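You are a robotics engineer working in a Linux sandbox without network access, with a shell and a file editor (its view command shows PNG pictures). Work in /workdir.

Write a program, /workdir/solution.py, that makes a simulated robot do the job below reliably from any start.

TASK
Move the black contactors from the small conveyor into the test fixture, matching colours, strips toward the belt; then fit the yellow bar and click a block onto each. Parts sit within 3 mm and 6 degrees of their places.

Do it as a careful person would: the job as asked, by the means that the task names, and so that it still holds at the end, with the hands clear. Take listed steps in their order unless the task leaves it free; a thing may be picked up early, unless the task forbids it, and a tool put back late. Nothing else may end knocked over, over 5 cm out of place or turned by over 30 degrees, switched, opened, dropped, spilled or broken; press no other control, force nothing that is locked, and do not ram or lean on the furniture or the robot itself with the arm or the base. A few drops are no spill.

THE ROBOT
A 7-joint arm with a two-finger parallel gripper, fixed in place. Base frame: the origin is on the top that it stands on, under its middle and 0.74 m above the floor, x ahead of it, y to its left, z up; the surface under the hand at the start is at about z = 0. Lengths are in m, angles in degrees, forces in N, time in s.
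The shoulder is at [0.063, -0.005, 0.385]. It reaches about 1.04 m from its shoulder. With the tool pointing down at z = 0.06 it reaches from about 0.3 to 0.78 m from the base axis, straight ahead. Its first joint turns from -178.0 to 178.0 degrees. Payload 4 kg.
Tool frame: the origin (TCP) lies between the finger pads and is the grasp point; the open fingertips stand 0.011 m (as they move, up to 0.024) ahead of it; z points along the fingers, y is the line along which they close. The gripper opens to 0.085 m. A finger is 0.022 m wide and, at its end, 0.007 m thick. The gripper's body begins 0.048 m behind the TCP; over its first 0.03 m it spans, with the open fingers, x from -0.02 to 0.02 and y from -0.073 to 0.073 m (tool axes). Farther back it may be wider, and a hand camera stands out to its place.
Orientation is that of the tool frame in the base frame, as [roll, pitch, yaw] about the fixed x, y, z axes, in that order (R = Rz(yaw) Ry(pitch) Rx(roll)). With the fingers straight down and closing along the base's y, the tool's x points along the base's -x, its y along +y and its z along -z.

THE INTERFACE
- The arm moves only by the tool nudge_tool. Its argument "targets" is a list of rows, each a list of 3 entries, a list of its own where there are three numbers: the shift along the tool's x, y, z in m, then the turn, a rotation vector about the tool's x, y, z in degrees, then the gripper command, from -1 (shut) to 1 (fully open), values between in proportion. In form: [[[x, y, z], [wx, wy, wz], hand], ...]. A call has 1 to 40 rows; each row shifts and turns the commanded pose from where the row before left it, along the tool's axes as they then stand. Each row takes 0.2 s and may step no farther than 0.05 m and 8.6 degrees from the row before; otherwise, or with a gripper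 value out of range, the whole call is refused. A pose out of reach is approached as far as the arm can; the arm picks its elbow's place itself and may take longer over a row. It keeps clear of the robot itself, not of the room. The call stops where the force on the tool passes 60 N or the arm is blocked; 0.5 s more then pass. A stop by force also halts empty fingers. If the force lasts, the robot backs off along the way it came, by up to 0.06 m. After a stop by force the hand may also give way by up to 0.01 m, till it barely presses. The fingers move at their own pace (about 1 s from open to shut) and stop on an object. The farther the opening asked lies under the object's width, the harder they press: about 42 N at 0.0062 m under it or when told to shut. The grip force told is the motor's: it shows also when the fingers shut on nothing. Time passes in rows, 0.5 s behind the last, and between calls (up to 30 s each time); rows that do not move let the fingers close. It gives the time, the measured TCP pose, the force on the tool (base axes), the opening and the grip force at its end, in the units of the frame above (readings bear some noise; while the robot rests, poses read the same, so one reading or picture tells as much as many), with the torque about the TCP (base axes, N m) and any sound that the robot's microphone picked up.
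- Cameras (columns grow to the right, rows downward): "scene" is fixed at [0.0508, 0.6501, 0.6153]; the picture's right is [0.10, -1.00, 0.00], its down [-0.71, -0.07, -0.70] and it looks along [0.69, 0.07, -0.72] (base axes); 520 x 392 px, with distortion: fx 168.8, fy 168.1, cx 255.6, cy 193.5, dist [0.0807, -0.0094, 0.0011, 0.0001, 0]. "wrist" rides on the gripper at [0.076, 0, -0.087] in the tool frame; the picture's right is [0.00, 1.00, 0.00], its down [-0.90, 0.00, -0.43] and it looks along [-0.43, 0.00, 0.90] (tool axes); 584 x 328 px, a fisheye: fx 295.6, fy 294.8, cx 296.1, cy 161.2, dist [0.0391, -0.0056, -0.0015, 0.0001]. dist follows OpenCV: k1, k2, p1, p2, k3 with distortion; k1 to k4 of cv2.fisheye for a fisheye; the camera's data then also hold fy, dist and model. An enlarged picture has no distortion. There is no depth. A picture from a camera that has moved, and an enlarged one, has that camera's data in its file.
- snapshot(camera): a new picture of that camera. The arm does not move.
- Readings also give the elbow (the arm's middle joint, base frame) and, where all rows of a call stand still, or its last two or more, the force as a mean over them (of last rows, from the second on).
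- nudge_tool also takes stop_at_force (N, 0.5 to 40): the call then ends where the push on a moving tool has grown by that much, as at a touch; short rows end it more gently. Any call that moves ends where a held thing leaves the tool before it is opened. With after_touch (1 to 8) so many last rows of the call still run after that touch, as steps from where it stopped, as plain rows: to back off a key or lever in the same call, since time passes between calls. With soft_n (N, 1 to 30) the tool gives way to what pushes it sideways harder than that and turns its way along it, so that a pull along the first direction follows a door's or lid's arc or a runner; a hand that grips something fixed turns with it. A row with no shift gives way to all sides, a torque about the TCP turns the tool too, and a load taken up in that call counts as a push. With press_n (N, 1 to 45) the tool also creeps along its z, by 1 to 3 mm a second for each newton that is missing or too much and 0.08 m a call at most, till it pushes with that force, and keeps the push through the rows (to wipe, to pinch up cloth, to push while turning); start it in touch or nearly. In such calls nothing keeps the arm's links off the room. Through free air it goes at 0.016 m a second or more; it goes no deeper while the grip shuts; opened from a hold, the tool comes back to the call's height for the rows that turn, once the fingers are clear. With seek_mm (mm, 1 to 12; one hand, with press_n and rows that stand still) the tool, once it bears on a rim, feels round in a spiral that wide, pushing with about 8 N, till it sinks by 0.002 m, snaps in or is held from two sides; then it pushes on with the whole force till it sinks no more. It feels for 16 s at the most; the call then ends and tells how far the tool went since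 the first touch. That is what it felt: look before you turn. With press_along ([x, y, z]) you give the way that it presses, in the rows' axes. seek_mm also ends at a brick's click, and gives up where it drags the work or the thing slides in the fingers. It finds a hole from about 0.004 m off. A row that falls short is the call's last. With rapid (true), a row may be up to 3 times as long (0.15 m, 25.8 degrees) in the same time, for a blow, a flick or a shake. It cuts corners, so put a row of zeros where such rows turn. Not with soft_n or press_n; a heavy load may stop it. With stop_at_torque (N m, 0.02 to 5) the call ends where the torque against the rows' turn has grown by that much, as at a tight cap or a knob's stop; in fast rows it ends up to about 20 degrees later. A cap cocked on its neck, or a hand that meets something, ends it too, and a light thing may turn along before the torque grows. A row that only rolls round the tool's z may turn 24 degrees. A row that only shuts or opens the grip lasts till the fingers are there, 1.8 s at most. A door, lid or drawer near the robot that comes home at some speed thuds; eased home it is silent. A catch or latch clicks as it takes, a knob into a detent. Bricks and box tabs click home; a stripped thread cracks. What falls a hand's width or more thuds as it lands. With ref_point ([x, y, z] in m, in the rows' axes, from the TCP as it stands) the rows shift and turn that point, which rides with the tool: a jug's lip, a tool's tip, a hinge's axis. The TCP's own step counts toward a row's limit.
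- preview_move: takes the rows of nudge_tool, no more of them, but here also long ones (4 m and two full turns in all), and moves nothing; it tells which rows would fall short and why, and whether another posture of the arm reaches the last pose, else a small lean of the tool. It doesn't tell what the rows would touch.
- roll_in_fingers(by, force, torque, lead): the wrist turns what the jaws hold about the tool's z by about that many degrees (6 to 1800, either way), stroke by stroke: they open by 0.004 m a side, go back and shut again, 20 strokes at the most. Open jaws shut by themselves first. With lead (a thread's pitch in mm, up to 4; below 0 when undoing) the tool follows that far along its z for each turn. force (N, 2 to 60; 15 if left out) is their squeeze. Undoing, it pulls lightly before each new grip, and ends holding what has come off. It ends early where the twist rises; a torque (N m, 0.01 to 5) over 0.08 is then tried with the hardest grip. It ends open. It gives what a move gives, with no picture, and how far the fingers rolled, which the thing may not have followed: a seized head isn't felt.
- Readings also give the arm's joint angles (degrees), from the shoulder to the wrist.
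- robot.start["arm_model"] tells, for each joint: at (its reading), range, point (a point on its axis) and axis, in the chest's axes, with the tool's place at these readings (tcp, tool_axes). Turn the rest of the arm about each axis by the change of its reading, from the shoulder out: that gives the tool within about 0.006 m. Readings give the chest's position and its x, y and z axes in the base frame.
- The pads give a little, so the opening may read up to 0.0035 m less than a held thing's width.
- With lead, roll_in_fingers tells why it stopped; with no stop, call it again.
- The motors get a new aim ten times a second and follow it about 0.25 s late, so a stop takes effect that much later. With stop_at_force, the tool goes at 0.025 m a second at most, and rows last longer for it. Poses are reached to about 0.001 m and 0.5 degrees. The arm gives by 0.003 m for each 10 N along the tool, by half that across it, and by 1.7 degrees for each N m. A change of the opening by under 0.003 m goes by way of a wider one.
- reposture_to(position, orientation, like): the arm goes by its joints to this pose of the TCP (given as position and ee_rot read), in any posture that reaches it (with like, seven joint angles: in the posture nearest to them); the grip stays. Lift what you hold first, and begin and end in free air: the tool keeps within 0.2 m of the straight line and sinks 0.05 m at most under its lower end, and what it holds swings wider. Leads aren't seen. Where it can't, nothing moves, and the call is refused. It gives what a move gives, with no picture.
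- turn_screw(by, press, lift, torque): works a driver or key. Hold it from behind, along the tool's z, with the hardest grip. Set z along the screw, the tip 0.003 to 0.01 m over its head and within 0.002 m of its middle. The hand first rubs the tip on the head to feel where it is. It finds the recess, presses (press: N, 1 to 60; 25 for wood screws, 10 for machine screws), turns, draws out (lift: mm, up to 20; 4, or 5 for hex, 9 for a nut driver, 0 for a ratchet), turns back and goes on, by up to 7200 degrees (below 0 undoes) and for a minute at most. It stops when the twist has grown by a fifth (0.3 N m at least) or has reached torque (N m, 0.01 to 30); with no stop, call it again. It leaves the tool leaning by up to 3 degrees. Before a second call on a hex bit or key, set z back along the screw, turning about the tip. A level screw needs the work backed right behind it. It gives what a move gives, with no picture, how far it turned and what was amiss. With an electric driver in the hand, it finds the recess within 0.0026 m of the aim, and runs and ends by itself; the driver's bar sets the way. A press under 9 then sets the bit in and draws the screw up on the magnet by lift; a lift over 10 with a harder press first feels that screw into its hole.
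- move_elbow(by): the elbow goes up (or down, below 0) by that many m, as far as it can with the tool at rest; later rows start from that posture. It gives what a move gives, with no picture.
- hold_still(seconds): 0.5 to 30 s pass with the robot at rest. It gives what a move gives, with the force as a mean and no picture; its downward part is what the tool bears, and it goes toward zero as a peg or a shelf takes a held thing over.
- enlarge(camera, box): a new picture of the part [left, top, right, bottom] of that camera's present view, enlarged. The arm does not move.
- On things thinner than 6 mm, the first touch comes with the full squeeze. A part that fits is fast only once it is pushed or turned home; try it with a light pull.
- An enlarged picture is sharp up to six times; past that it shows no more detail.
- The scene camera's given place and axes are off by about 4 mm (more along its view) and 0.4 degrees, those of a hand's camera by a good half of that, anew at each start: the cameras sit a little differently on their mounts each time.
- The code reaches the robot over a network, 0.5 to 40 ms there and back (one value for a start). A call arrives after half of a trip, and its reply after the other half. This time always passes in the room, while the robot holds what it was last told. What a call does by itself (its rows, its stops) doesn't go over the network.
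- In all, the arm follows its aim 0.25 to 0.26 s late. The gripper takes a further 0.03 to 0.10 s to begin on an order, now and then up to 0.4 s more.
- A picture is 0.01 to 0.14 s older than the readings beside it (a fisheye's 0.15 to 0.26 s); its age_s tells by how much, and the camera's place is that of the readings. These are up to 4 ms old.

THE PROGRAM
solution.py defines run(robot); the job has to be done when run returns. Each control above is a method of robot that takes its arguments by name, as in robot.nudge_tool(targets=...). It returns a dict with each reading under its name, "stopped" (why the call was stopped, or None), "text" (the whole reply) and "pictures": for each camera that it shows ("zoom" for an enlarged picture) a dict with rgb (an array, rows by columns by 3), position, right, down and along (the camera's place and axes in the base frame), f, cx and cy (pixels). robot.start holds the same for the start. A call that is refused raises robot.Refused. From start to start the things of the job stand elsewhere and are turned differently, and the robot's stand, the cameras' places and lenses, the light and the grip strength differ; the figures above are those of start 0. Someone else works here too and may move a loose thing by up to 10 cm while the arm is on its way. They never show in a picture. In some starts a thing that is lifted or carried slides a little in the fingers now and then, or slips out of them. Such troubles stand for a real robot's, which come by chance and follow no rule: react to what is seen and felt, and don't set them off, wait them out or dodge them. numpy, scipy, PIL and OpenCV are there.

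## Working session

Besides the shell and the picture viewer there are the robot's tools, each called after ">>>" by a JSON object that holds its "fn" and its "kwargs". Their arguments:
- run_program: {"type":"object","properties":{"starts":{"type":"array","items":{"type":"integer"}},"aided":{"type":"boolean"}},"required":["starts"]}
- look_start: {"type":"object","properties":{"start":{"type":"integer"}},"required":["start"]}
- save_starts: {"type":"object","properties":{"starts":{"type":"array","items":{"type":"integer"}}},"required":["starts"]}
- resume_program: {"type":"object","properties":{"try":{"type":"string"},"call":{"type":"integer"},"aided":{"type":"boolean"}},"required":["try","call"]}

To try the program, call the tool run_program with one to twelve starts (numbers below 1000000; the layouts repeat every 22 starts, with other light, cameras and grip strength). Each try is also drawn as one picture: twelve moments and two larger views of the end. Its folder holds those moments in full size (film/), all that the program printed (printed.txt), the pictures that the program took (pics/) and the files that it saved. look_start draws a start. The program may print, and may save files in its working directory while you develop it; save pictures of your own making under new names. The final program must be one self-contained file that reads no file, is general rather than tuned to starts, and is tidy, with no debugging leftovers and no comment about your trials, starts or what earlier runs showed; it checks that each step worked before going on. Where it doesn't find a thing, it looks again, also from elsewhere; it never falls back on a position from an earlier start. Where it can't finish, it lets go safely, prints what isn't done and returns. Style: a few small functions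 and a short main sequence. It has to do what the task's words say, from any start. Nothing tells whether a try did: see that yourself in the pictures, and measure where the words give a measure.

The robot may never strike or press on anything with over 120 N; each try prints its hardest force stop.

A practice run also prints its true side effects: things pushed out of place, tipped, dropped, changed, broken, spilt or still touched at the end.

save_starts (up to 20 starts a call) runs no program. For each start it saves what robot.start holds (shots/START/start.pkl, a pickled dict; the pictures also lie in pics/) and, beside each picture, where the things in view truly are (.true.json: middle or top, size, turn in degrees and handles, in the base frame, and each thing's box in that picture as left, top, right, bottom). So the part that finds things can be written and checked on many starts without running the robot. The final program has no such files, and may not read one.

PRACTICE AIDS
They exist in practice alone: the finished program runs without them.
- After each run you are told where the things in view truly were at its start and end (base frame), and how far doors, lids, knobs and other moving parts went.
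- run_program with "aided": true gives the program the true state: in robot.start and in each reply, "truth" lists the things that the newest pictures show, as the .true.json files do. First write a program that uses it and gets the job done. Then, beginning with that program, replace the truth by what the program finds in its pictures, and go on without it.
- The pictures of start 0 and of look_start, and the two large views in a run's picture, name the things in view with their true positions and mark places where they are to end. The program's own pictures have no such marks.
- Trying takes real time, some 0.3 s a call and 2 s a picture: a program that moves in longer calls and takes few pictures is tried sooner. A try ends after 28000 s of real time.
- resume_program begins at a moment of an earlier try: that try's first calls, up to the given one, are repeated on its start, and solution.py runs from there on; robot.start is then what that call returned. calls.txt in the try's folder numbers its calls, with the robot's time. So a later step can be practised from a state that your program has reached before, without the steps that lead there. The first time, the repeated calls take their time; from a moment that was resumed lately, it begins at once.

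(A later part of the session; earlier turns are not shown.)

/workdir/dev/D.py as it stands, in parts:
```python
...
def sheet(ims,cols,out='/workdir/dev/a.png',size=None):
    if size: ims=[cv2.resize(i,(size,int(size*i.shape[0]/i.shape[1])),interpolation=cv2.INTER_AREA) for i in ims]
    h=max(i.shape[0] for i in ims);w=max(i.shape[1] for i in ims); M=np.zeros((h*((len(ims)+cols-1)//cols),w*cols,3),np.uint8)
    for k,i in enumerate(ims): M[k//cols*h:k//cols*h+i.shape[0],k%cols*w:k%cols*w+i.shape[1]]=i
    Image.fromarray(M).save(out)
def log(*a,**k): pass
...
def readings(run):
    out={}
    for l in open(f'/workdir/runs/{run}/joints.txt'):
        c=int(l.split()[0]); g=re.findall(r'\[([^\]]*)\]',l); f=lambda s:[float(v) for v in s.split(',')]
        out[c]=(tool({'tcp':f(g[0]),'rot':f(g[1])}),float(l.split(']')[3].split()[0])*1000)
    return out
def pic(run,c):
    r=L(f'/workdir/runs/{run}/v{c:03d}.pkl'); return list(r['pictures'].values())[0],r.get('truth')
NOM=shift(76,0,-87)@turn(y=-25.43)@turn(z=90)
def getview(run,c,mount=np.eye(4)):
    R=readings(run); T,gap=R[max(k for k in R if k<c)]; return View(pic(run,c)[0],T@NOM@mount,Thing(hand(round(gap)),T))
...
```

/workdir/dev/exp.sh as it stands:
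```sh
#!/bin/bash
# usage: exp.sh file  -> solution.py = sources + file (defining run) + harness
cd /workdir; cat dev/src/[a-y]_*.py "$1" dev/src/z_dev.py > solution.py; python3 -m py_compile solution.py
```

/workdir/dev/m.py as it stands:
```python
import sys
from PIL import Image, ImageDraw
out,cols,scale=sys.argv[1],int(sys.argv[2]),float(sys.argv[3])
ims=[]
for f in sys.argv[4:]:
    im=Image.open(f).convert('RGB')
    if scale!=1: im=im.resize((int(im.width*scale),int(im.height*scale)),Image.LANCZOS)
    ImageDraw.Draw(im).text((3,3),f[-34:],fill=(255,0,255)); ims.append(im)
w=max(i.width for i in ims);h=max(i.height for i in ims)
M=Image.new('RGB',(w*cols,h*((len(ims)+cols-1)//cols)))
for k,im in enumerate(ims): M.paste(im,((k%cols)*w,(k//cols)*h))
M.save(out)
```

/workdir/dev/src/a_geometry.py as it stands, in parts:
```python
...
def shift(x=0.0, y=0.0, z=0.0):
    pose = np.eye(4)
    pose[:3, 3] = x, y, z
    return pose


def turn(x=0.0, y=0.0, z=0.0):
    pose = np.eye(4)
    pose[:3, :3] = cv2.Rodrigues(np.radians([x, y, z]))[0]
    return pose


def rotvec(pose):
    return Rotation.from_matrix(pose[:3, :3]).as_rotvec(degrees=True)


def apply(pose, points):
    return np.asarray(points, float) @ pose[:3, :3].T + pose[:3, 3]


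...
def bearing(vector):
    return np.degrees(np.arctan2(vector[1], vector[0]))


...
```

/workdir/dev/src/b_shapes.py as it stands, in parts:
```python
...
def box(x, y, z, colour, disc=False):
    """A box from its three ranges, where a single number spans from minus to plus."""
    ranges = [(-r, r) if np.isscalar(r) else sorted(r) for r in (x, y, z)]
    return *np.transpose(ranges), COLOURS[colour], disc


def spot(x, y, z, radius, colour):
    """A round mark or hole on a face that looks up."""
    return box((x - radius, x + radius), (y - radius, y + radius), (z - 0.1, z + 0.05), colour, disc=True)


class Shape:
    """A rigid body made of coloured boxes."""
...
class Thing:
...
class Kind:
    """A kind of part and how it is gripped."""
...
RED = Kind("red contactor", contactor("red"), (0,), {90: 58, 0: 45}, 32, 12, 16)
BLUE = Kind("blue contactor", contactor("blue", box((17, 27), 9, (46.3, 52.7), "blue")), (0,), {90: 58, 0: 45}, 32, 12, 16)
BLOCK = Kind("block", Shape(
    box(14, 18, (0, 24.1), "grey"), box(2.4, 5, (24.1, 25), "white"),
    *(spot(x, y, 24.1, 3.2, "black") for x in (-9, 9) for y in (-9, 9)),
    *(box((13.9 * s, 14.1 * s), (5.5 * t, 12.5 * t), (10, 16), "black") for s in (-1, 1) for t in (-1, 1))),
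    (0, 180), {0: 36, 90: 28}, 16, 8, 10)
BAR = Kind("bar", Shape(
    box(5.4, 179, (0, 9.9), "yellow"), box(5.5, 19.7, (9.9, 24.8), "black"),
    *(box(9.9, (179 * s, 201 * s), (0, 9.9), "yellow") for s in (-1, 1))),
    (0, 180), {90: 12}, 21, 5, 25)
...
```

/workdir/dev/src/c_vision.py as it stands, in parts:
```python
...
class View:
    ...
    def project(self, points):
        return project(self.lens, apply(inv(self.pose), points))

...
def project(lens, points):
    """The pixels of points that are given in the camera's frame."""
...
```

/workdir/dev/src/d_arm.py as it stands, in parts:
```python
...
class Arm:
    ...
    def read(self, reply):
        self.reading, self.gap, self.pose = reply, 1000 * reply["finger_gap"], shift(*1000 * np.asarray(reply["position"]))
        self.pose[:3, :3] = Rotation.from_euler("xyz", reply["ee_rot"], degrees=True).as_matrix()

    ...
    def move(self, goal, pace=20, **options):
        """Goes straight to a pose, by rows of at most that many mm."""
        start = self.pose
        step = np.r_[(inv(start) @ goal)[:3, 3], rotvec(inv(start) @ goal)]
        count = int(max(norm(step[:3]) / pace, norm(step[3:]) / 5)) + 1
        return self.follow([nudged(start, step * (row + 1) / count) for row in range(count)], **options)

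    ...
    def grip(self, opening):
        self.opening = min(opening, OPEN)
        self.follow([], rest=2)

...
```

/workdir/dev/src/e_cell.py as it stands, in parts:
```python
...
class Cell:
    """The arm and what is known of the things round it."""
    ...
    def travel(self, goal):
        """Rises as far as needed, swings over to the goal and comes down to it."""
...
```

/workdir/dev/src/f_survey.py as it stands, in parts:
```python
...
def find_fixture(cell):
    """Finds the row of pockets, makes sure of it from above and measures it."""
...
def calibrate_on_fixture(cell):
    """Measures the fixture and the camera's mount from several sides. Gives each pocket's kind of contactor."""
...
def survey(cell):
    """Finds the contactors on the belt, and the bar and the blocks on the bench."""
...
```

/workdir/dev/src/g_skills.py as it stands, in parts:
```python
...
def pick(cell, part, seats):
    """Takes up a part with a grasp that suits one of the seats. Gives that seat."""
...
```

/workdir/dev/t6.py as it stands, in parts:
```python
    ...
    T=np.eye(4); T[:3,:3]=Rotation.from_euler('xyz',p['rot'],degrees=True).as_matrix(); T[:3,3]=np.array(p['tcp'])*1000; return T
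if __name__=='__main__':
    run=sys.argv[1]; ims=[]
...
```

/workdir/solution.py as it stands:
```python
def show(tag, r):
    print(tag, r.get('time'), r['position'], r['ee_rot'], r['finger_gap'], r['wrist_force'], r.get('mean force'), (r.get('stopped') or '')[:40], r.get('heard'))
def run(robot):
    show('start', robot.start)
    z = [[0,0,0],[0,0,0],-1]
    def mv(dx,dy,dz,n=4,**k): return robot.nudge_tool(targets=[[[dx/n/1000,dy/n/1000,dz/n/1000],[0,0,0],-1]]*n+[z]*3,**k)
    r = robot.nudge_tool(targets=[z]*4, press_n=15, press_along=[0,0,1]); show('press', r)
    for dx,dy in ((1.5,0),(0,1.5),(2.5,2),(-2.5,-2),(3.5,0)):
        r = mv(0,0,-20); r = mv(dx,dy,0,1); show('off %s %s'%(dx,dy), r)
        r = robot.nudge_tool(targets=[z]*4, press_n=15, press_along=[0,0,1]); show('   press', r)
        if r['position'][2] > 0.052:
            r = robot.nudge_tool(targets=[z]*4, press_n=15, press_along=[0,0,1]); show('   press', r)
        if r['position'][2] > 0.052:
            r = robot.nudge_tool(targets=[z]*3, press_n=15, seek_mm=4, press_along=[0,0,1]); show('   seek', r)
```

>>> {"fn": "resume_program", "kwargs": {"try": "015_start0", "call": 54, "aided": true}}

```text
start 0: the program ran to its end; ended at 218 s after 24 calls; force stops 0; side effects: mini is still touched; picture: runs/017_start0/film.png
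truly, at the start (base frame, m): low volt contactor middle [0.42, 0.341, 0.091], turned -89.0 degrees; mini contactor middle [0.42, 0.423, 0.091], turned -91.0 degrees; low volt contactor middle [0.421, 0.496, 0.091], turned 96.0 degrees; mini contactor middle [0.424, 0.567, 0.091], turned -89.0 degrees; mini contactor middle [0.419, 0.705, 0.091], turned 87.0 degrees; clamping bar middle [0.147, 0.511, 0.013], turned -86.0 degrees; auxiliary block middle [0.213, 0.33, 0.012], turned -56.0 degrees; auxiliary block middle [0.219, 0.249, 0.012], turned -83.0 degrees; auxiliary block middle [0.36, 0.262, 0.012], turned 9.0 degrees; auxiliary block middle [0.303, 0.181, 0.012], turned -93.0 degrees; auxiliary block middle [0.286, 0.255, 0.012], turned -67.0 degrees; leaflet middle [0.587, 0.531, 0.243], turned -92.0 degrees
truly, at the end (base frame, m): low volt contactor middle [0.289, 0.608, 0.042], turned -91.0 degrees; mini contactor middle [0.42, 0.423, 0.091], turned -91.0 degrees; low volt contactor middle [0.421, 0.496, 0.091], turned 96.0 degrees; mini contactor middle [0.424, 0.567, 0.091], turned -89.0 degrees; mini contactor middle [0.419, 0.705, 0.091], turned 87.0 degrees; clamping bar middle [0.147, 0.511, 0.013], turned -86.0 degrees; auxiliary block middle [0.213, 0.33, 0.012], turned -56.0 degrees; auxiliary block middle [0.219, 0.249, 0.012], turned -83.0 degrees; auxiliary block middle [0.36, 0.262, 0.012], turned 9.0 degrees; auxiliary block middle [0.303, 0.181, 0.012], turned -93.0 degrees; auxiliary block middle [0.286, 0.255, 0.012], turned -67.0 degrees; leaflet middle [0.587, 0.531, 0.243], turned -92.0 degrees
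start 179.2 [0.2903, 0.6087, 0.0566] [-179.9, -0.3, 89.8] 0.0575 [-0.2, -0.7, -1.8] None stopped in row 8: the force on the tool  None
press 180.5 [0.2902, 0.6093, 0.0494] [-179.7, 0.0, 89.7] 0.0575 [-2.6, -6.2, 13.9] [-1.45, -3.92, 7.44]  None
off 1.5 0 183.7 [0.2901, 0.6105, 0.0591] [-179.6, -0.4, 89.6] 0.0575 [-0.1, -0.3, -1.9] [-0.19, -0.31, -1.93]  None
   press 185.0 [0.2903, 0.6103, 0.0588] [-179.7, -0.6, 89.7] 0.0575 [-3.1, -9.0, 12.7] [-2.61, -7.17, 10.66]  None
   press 186.3 [0.2904, 0.6102, 0.0586] [-179.7, -0.6, 89.7] 0.0575 [-3.1, -9.1, 13.8] [-2.86, -8.62, 13.46]  None
   seek 188.6 [0.2895, 0.609, 0.0495] [-179.8, 0.0, 89.6] 0.0575 [0.2, 0.1, 0.7] [-0.68, -2.36, 7.05] stopped in row 3: it sank and bears agai None
off 0 1.5 191.8 [0.2919, 0.6091, 0.0687] [-179.7, -0.1, 89.7] 0.0575 [0.1, 0.3, -2.8] [-0.06, -0.06, -1.83]  None
   press 193.1 [0.2912, 0.6099, 0.0586] [-179.8, -0.2, 89.6] 0.0575 [-2.7, -6.6, 14.9] [-2.12, -3.33, 6.29]  None
   press 194.5 [0.2912, 0.6099, 0.0586] [-179.8, -0.2, 89.7] 0.0575 [-3.9, -6.3, 13.6] [-3.77, -6.55, 13.47]  None
   seek 196.8 [0.2899, 0.6086, 0.0494] [-179.8, -0.2, 88.9] 0.0575 [0.0, -1.9, 1.2] [-1.43, -1.76, 7.83] stopped in row 3: it sank and bears agai None
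off 2.5 2 200.0 [0.2919, 0.6115, 0.0693] [-179.8, -0.2, 88.9] 0.0575 [0.0, -1.1, -2.2] [0.35, 0.27, -1.78]  None
   press 201.3 [0.2922, 0.6109, 0.0599] [-179.7, -0.4, 89.2] 0.0575 [-1.4, -9.0, 13.5] [-1.77, -4.51, 6.91]  None
   press 202.6 [0.2922, 0.6109, 0.0598] [-179.7, -0.4, 89.3] 0.0575 [-2.6, -7.3, 13.3] [-2.48, -8.12, 13.59]  None
   seek 205.1 [0.2901, 0.6087, 0.0493] [-179.8, -0.1, 88.8] 0.0575 [-0.3, 0.4, 0.6] [-1.95, -2.56, 7.11] stopped in row 3: it sank and bears agai None
off -2.5 -2 208.4 [0.2878, 0.6057, 0.0689] [-179.8, 0.0, 88.7] 0.0575 [0.1, 0.5, -1.7] [-0.1, -0.08, -1.61]  None
   press 209.7 [0.2891, 0.6081, 0.051] [179.9, -0.6, 89.1] 0.0575 [2.7, 3.9, -1.3] [1.17, 2.16, -0.35]  None
off 3.5 0 212.9 [0.2878, 0.6097, 0.0694] [-179.8, -0.2, 88.8] 0.0575 [0.2, 0.6, -2.1] [0.1, 0.1, -1.8]  None
   press 214.2 [0.2893, 0.6094, 0.0581] [-179.3, -0.3, 89.1] 0.0575 [0.0, -6.5, 13.1] [0.01, -2.92, 5.29]  None
   press 215.5 [0.2894, 0.6093, 0.058] [-179.3, -0.3, 89.1] 0.0575 [-1.4, -7.0, 12.1] [-0.32, -6.7, 12.95]  None
   seek 217.8 [0.2888, 0.6084, 0.0504] [178.4, -0.5, 88.7] 0.0575 [0.2, -0.5, 0.8] [0.28, -2.32, 8.04] stopped in row 3: it sank and bears agai None
```

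```bash
cd /workdir && python3 dev/m.py dev/a.png 2 1.1 runs/015_start0/o018.jpg runs/015_start0/o028.jpg
```

```text
(no output)
```

View /workdir/dev/a.png

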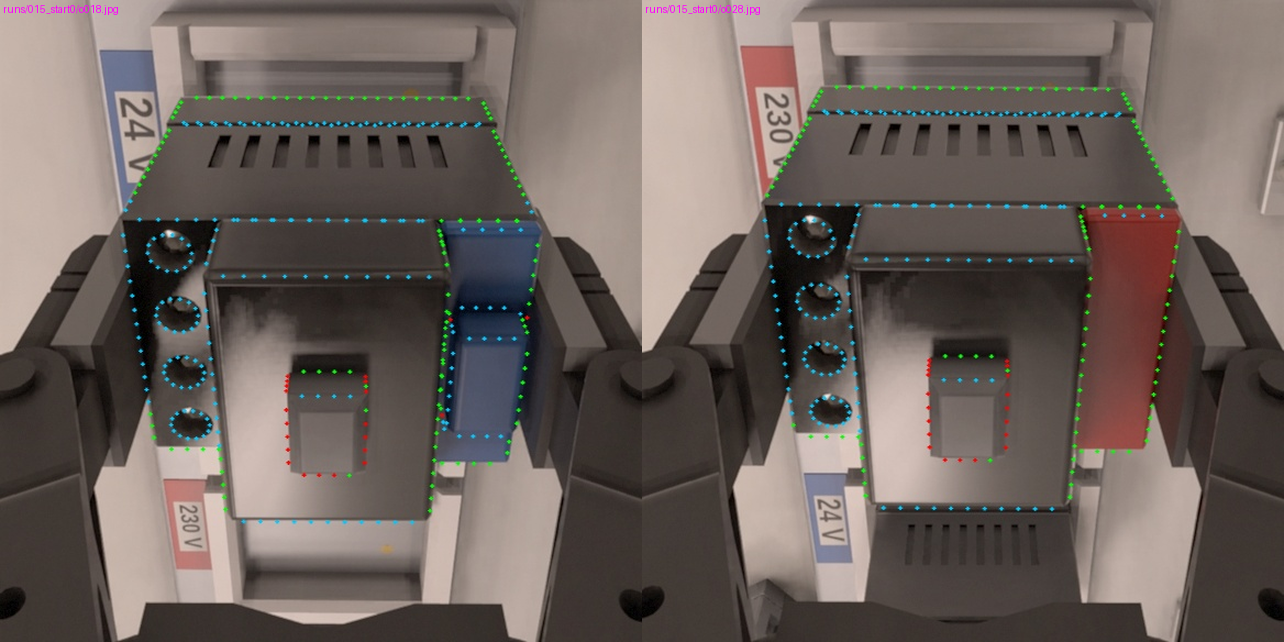

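```bash
cd /workdir && cat > dev/t21.py <<'P'
from D import *
cams={'015_start0':(shift(73.0,1.2,-85.7)@turn(-20.0,-20.1,88.2),shift(290.2,538.1)),'015_start1':(shift(76.3,2.2,-84.1)@turn(-20.0,-20.0,88.4),shift(585.8,175)@turn(z=-45))}
data=[]
for run,(cam,fx) in cams.items():
    R=readings(run)
    for l in open(f'runs/{run}/log.txt'):
        m=re.match(r'c(\d+) t\d+ +(in hand|refine) (red|blue) contactor ([\d.]+) <(.*)\| (.*)>',l)
        if m and float(m[4])>0.65:
            c=int(m[1]); v=getview(run,c,inv(NOM)@cam); T=R[max(k for k in R if k<c)][0]
            tr=[x for x in pic(run,c)[1] if 'contactor' in x['name']]
            x=min(tr,key=lambda x:norm(v.project(np.array(x['centre'])*1000)-np.array(v.channels.shape[1::-1])/2))
            data.append((m[2] if m[2]=='in hand' else ('seat' if x['centre'][2]<.05 else 'belt' if c>43 else 'survey'),m[3],v,T,x,fx))
print(len(data))
def con(colour,b=22.4,m=22,h=22,s=22.1,hx=14.9,top=56.8,bx=28.9,mx=28.5):
    ex=[box((17, 27), 9, (46.3, 52.7), "blue")] if colour=='blue' else []
    return Shape(box(bx, b, (0, 12), "black"), box(mx, m, (12, 44), "black"), box(hx, h, (44, top), "black"),
                 box(5, 7, (top, 61), "grey"), box((15.6, mx-.1), s, (44, 46.4), colour),
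                 box((-hx-.3, -hx-.1), 19, (47, 55.5), "white"),
                 *(spot(-22.3, y, 44, 3.1, "black") for y in (-16.5, -5.5, 5.5, 16.5)), *ex)
for par in [{},dict(m=21.6,h=21.4,s=21.7),dict(b=22.2,m=21.6,h=21.4,s=21.7,top=56.5),dict(b=22.2,m=21.6,h=21.4,s=21.7,top=56.5,bx=28.7,mx=28.3)]:
    out={}
    S={c:con(c,**par) for c in ('red','blue')}
    for mode,col,v,T,x,fx in data:
        c=np.array(x['centre'])*1000; z0=c[2]-31
        true=shift(c[0],c[1],z0)@turn(z=x['yaw']+90); th=Thing(S[col],true.copy()); oth=[Thing(FIXTURE,fx),Thing(CONVEYOR,fx)]
        if mode=='in hand':
            q=fit(th,[v],oth,(10,1,10,.3,10,.5),T@shift(z=12))
        else: q=fit(th,[v],oth)
        out.setdefault(mode,[]).append([q,*(T[:3,:3].T@(apply(true,[0,0,0])-apply(th.pose,[0,0,0]))),rotvec(inv(T)@th.pose@inv(true)@T)[1]])
    print(par,*[(k,len(o),np.mean(o,0),np.std(o,0)[1:]) for k,o in out.items()],sep='\n   ')
P
python3 dev/t21.py
```

```text
40
{}
   ('survey', 11, array([ 0.85, -0.24, -0.29,  0.01, -0.  ]), array([0.29, 0.39, 0.03, 0.02]))
   ('belt', 9, array([ 0.81,  0.06, -0.08, -0.  ,  0.  ]), array([0.25, 0.26, 0.01, 0.  ]))
   ('in hand', 12, array([ 0.75,  0.52,  0.1 ,  0.09, -0.3 ]), array([0.47, 0.22, 0.38, 0.41]))
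   ('seat', 8, array([0.8 , 0.08, 0.07, 0.  , 0.  ]), array([0.35, 0.22, 0.01, 0.  ]))
{'m': 21.6, 'h': 21.4, 's': 21.7}
   ('survey', 11, array([ 0.85, -0.27, -0.26,  0.01, -0.  ]), array([0.26, 0.37, 0.03, 0.02]))
   ('belt', 9, array([ 0.81, -0.09, -0.09,  0.  , -0.  ]), array([0.26, 0.26, 0.03, 0.  ]))
   ('in hand', 12, array([ 0.75,  0.5 ,  0.15,  0.47, -0.86]), array([0.49, 0.22, 0.43, 0.36]))
   ('seat', 8, array([ 0.82,  0.03,  0.06,  0.  , -0.  ]), array([0.35, 0.21, 0.01, 0.  ]))
{'b': 22.2, 'm': 21.6, 'h': 21.4, 's': 21.7, 'top': 56.5}
   ('survey', 11, array([ 0.85, -0.25, -0.26,  0.01, -0.  ]), array([0.25, 0.37, 0.03, 0.02]))
   ('belt', 9, array([ 0.81, -0.09, -0.1 ,  0.  , -0.  ]), array([0.26, 0.27, 0.03, 0.  ]))
   ('in hand', 12, array([ 0.72,  0.62,  0.15,  0.55, -1.03]), array([1.15, 0.21, 0.49, 1.38]))
   ('seat', 8, array([ 0.8 ,  0.08,  0.06,  0.  , -0.  ]), array([0.37, 0.21, 0.01, 0.  ]))
{'b': 22.2, 'm': 21.6, 'h': 21.4, 's': 21.7, 'top': 56.5, 'bx': 28.7, 'mx': 28.3}
   ('survey', 11, array([ 0.85, -0.26, -0.27,  0.01, -0.  ]), array([0.25, 0.36, 0.02, 0.02]))
   ('belt', 9, array([ 0.8 , -0.13, -0.13,  0.01, -0.  ]), array([0.26, 0.25, 0.03, 0.  ]))
   ('in hand', 12, array([ 0.73,  0.47,  0.13,  0.88, -1.13]), array([1.19, 0.21, 0.52, 1.35]))
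   ('seat', 8, array([ 0.8 ,  0.01,  0.03,  0.  , -0.  ]), array([0.37, 0.21, 0.01, 0.  ]))
```

```bash
cd /workdir
python3 - <<'P'
s=open('/workdir/dev/src/b_shapes.py').read()
old=s[s.index('BLOCK = Kind'):s.index('    (0, 180), {0: 36')]
new='''BLOCK = Kind("block", Shape(
    box(13.75, 17.75, (0, 24), "grey"), box(2.4, 5, (24, 24.6), "white"),
    *(spot(x, y, 24, 3.2, "black") for x in (-8.8, 8.8) for y in (-8.8, 8.8)),
    *(box((13.65 * s, 13.85 * s), (5.5 * t, 12.5 * t), (10, 16), "black") for s in (-1, 1) for t in (-1, 1))),
'''
open('/workdir/dev/src/b_shapes.py','w').write(s.replace(old,new))
P
cat > dev/e2.py <<'P'

def run(robot):
    cell = Cell(robot); arm = cell.arm
    find_fixture(cell)
    kinds = calibrate_on_fixture(cell)
    log('fixture', cell.fixture, cell.arm.camera)
    survey(cell)
    second = bearing(cell.fixture[:, 0]) < -20
    # x, y, z of the part's origin, yaw, tilt about x, tilt about y
    drops = {'c': [(146, -150, 85, 10, 0, 0), (0, 128, 45, 15, 0, 0), (130, -20, 95, 0, 44, 0), (64, -100, 85, 5, 0, 0), (-20, -40, 50, 0, 40, 0)],
             'bar': [(-140, 0, 25, 0, 0, 50)],
             'block': [(-200, -300, 25, 20, 50, 0), (-100, -330, 45, 0, 0, 50), (-58, -160, 30, 30, 0, 0), (10, 35, 50, 25, 0, 20), (0, -330, 70, 10, 45, 0)]}
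    if second:
        drops = {'c': [(-60, -330, 45, 10, 46, 0), (4, 146, 40, 5, 0, 0), (118, -160, 110, 30, 0, 0), (-45, -50, 45, 5, 0, 0), (135, 40, 120, 0, 25, 0)],
                 'bar': [(-110, 0, 50, 3, 0, -35)],
                 'block': [(-190, -300, 60, 20, 40, 0), (8, 146, 90, 10, 0, 0), (10, -140, 60, 30, 30, 0), (62, -230, 60, 25, 0, 45), (-10, 60, 70, 10, 0, 45)]}
    parts = sorted(cell.parts, key=lambda p: ({RED: 0, BLUE: 0, BAR: 2, BLOCK: 1}[p.kind], norm(p.middle)))
    for part in parts:
        key = 'c' if part.kind in (RED, BLUE) else part.kind.name
        x, y, z, yaw, tx, ty = drops[key].pop(0)
        target = cell.fixture @ shift(x, y, z) @ turn(z=yaw) @ turn(tx, ty)
        try:
            target = pick(cell, part, [target, target @ turn(z=180)])
            cell.travel(target @ inv(cell.in_hand))
            where = apply(target, part.shape.middle)
        except Trouble as t:
            log('TROUBLE', t); where = part.middle if not cell.held else (arm.pose @ shift(z=10))[:3, 3]
        arm.holds, cell.held = None, None
        arm.grip(arm.gap + 20); arm.move(arm.pose @ shift(z=-60)); arm.opening = OPEN
        part.pose = shift(5000)
        for distance, half in ((220, 130), (90, 55)):
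            for facing in (-90, -210, 30):
                try:
                    view = cell.view(where * [1, 1, 0] + [0, 0, min(where[2], 60 if distance > 100 else 200)], distance, bearing(cell.fixture[:, 0]) + facing,
                                     where + np.array(list(itertools.product((-half, half), (-half, half), [0]))))
                except Trouble as t:
                    log('TROUBLE', t); continue
                name = {RED: 'mini', BLUE: 'low', BAR: 'clamp', BLOCK: 'aux'}[part.kind]
                true = min((t for t in _TRUTH if name in t['name']), key=lambda t: norm(np.array(t['centre'][:2]) * 1000 - where[:2]), default=None)
                log('DATA', part.kind.name, distance, repr((where.round(1).tolist(), true)))
            if true: where = np.array(true['centre']) * 1000
        part.pose = shift(*(where - part.shape.middle))
P
dev/exp.sh dev/e2.py
```

```text
(no output)
```

>>> {"fn": "run_program", "kwargs": {"starts": [2,4], "aided": true}}

```text
start 2: the program ran to its end; ended at 779 s after 242 calls; force stops 0; side effects: none; picture: runs/018_start2/film.png
truly, at the start (base frame, m): low volt contactor middle [0.538, -0.056, 0.091], turned -134.0 degrees; mini contactor middle [0.593, -0.002, 0.091], turned -129.0 degrees; low volt contactor middle [0.649, 0.056, 0.091], turned 39.0 degrees; mini contactor middle [0.712, 0.118, 0.091], turned -134.0 degrees; mini contactor middle [0.772, 0.18, 0.091], turned 47.0 degrees; clamping bar middle [0.499, 0.236, 0.013], turned -135.0 degrees; auxiliary block middle [0.332, 0.143, 0.012], turned -122.0 degrees; auxiliary block middle [0.224, 0.038, 0.012], turned -125.0 degrees; auxiliary block middle [0.402, -0.03, 0.012], turned -76.0 degrees; auxiliary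 block middle [0.369, 0.03, 0.012], turned -132.0 degrees; auxiliary block middle [0.344, -0.11, 0.012], turned -133.0 degrees
truly, at the end (base frame, m): low volt contactor middle [0.353, 0.016, 0.033], turned 49.0 degrees; mini contactor middle [0.684, 0.275, 0.041], turned -135.0 degrees; low volt contactor middle [0.556, -0.041, 0.086], turned 144.0 degrees; mini contactor middle [0.501, 0.185, 0.041], turned -132.0 degrees; mini contactor middle [0.686, 0.096, 0.095], turned -178.0 degrees; clamping bar middle [0.511, 0.25, 0.013], turned -132.0 degrees; auxiliary block middle [0.474, 0.079, 0.022], turned 132.0 degrees; auxiliary block middle [0.203, 0.052, 0.012], turned 100.0 degrees; auxiliary block middle [0.402, -0.03, 0.012], turned -76.0 degrees; auxiliary block middle [0.391, 0.05, 0.012], turned -135.0 degrees; auxiliary block middle [0.746, 0.246, 0.012], turned 57.0 degrees; leaflet middle [0.788, -0.037, 0.243], turned -134.0 degrees

start 4: the program ran to its end; ended at 869 s after 274 calls; force stops 0; side effects: none; picture: runs/018_start4/film.png
truly, at the start (base frame, m): low volt contactor middle [0.42, 0.341, 0.091], turned -89.0 degrees; mini contactor middle [0.42, 0.423, 0.091], turned -91.0 degrees; low volt contactor middle [0.42, 0.505, 0.091], turned 91.0 degrees; mini contactor middle [0.421, 0.584, 0.091], turned -91.0 degrees; mini contactor middle [0.42, 0.669, 0.091], turned 89.0 degrees; clamping bar middle [0.188, 0.621, 0.013], turned -90.0 degrees; auxiliary block middle [0.173, 0.351, 0.012], turned -49.0 degrees; auxiliary block middle [0.207, 0.231, 0.012], turned -62.0 degrees; auxiliary block middle [0.276, 0.268, 0.012], turned -26.0 degrees; auxiliary block middle [0.226, 0.163, 0.012],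 turned -110.0 degrees; auxiliary block middle [0.475, 0.222, 0.012], turned -122.0 degrees
truly, at the end (base frame, m): low volt contactor middle [0.401, 0.361, 0.095], turned -46.0 degrees; mini contactor middle [0.293, 0.678, 0.051], turned -73.0 degrees; low volt contactor middle [0.42, 0.475, 0.082], turned -90.0 degrees; mini contactor middle [0.338, 0.433, 0.049], turned -91.0 degrees; mini contactor middle [0.271, 0.451, 0.044], turned 139.0 degrees; clamping bar middle [0.153, 0.54, 0.013], turned -90.0 degrees; auxiliary block middle [0.299, 0.543, 0.028], turned 35.0 degrees; auxiliary block middle [0.218, 0.207, 0.014], turned -90.0 degrees; auxiliary block middle [0.223, 0.375, 0.019], turned 119.0 degrees; auxiliary block middle [0.226, 0.163, 0.012], turned -110.0 degrees; auxiliary block middle [0.388, 0.209, 0.014], turned -81.0 degrees; leaflet middle [0.59, 0.53, 0.243], turned -90.0 degrees
```

```bash
cd /workdir && for r in 018_start2 018_start4; do grep -v "DATA\|refine\|force on the tool\|plan\|gripped" runs/$r/log.txt | cut -c1-200; grep -c refine runs/$r/log.txt; done; cat > dev/drops.py <<'P'
from D import *
import ast
def parse(s):
    a=[float(v) for v in s.replace('|','').split()]; return shift(*a[:3])@turn(*a[3:])
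def samples(run):
    out=[]; cur=None
    for l in open(f'/workdir/runs/{run}/log.txt'):
        m=re.match(r'c\d+ t\d+ fixture <(.*?)> <(.*?)>',l)
        if m: fx,cam=parse(m[1]),parse(m[2])
        m=re.match(r'c(\d+) t\d+ +(gripped|TROUBLE (?!there))',l)
        if m: cur=None
        m=re.match(r'c(\d+) t\d+ DATA (.*?) (220|90) (\(.*\))',l)
        if m:
            if cur is None: cur=dict(run=run,fx=fx,cam=cam,kind={k.name:k for k in (RED,BLUE,BLOCK,BAR)}[m[2]],far=[],near=[]); out.append(cur)
            where,true=ast.literal_eval(m[4]); cur['far' if m[3]=='220' else 'near'].append(int(m[1])); cur.setdefault('where',np.array(where))
            if true: cur['true']=true
    return out
S=samples('018_start2')+samples('018_start4')
if __name__=='__main__':
    ims=[]
    for i,s in enumerate(S):
        print(i,s['kind'].name,s['where'],s['true']['centre'],s['true']['tilt'],s['far'],s['near'])
        im=(255*(pic(s['run'],s['near'][0])[0]['rgb']/255)**.65).astype(np.uint8); im=cv2.resize(im,(240,int(240*im.shape[0]/im.shape[1])),interpolation=cv2.INTER_AREA)
        cv2.putText(im,str(i),(3,18),0,.6,(255,0,255),2); ims.append(im)
    sheet(ims,6)
P
python3 dev/drops.py
```

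```text
c3 t13   fixture 0.79 <585.5 173.9 0.0 | 0.0 0.0 -44.8> 
c13 t28 fixture <585.8 175.1 0.0 | 0.0 -0.0 -45.0> <75.8 1.1 -86.0 | -19.9 -20.0 88.6> 
c242 t494 end 
23
c3 t13   fixture 0.72 <292.4 536.4 -0.0 | 0.0 -0.0 0.2> 
c13 t30 fixture <290.1 538.1 -0.0 | 0.0 0.0 0.0> <79.6 0.2 -87.9 | -20.2 -20.0 88.5> 
c274 t554 end 
31
0 blue contactor [297.4 -33.8  66. ] [0.353, 0.016, 0.033] 64 [49, 51, 53] [55, 57, 59]
1 red contactor [691.9 275.5  70.6] [0.684, 0.275, 0.041] 0 [70, 72, 74] [76, 78, 80]
2 blue contactor [556.  -21.5 140.4] [0.556, -0.041, 0.086] 96 [91, 93, 95] [97, 99, 101]
3 red contactor [518.6 171.6  75.5] [0.501, 0.185, 0.041] 32 [112, 114, 116] [118, 120, 122]
4 red contactor [700.4  98.8 147.6] [0.686, 0.096, 0.095] 8 [133, 135, 137] [139, 141, 143]
5 block [236.   90.2  69.2] [0.203, 0.052, 0.012] 180 [155, 157, 159] [161, 163, 165]
6 block [694.7 272.7 102.4] [0.746, 0.246, 0.012] 180 [176, 178, 180] [182, 184, 186]
7 block [492.3  63.1  70.6] [0.474, 0.079, 0.022] 180 [197, 199, 201] [203, 205, 207]
8 block [401.6 -29.5  12.3] [0.402, -0.03, 0.012] 0 [211, 213, 215] [217, 219, 221]
9 bar [502.7 257.7  60.2] [0.511, 0.25, 0.013] 0 [232, 234, 236] [238, 240, 242]
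10 blue contactor [436.3 388.2 115.5] [0.401, 0.361, 0.095] 83 [52, 54, 56] [58, 60, 62]
11 red contactor [290.  666.1  75.5] [0.293, 0.678, 0.051] 21 [73, 75, 77] [79, 81, 83]
12 blue contactor [420.2 497.  116.9] [0.42, 0.475, 0.082] 90 [94, 96, 98] [100, 102, 104]
13 red contactor [354.2 438.2 115.5] [0.338, 0.433, 0.049] 72 [115, 117, 119] [121, 123, 125]
14 red contactor [270.2 478.5  73.4] [0.271, 0.451, 0.044] 90 [136, 138, 140] [142, 144, 146]
15 block [226.6 163.2  12.3] [0.226, 0.163, 0.012] 0 [150, 152, 154] [156, 158, 160]
16 block [199.8 208.   52.9] [0.218, 0.207, 0.014] 90 [171, 173, 175] [177, 179, 181]
17 block [232.3 378.1  42.3] [0.223, 0.375, 0.019] 20 [200, 202, 204] [206, 208, 210]
18 block [303.9 574.9  61.6] [0.299, 0.543, 0.028] 90 [221, 223, 225] [227, 229, 231]
19 block [291.9 199.5  78.7] [0.218, 0.207, 0.014] 90 [243, 245, 247] [249, 251, 253]
20 bar [159.6 538.   33. ] [0.153, 0.54, 0.013] 0 [264, 266, 268] [270, 272, 274]
```

View /workdir/dev/a.png

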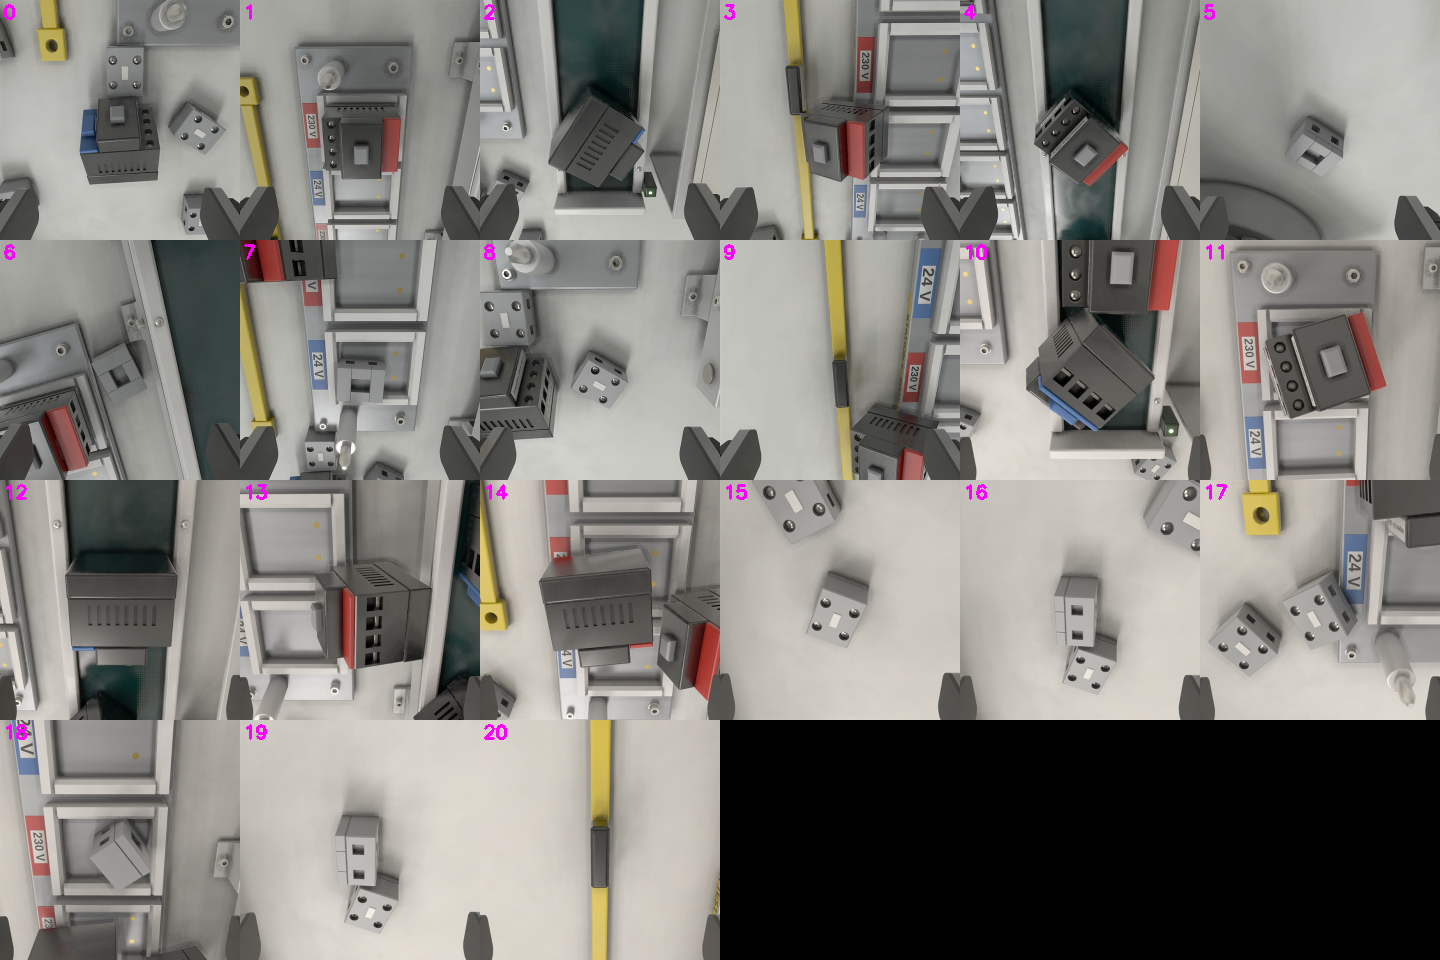

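```bash
cd /workdir && python3 - <<'P'
import sys; sys.path.insert(0,'dev')
from drops import *
ims=[]
for i,k in ((5,0),(5,1),(7,0),(7,1),(16,0),(16,1),(16,2),(13,0)):
    s=S[i]; v=getview(s['run'],s['near'][k],inv(NOM)@s['cam']); uv=v.project(np.array(s['true']['centre'])*1000); r=(45 if i==13 else 30)*v.lens['f']/norm(v.pose[:3,3]-np.array(s['true']['centre'])*1000)
    im=(255*(v.lens['rgb']/255)**.8).astype(np.uint8); sc=170/r
    ims.append(cv2.warpAffine(im,np.array([[sc,0,170-sc*uv[0]],[0,sc,170-sc*uv[1]]]),(340,340),flags=cv2.INTER_CUBIC))
sheet(ims,4)
P
```

```text
(no output)
```

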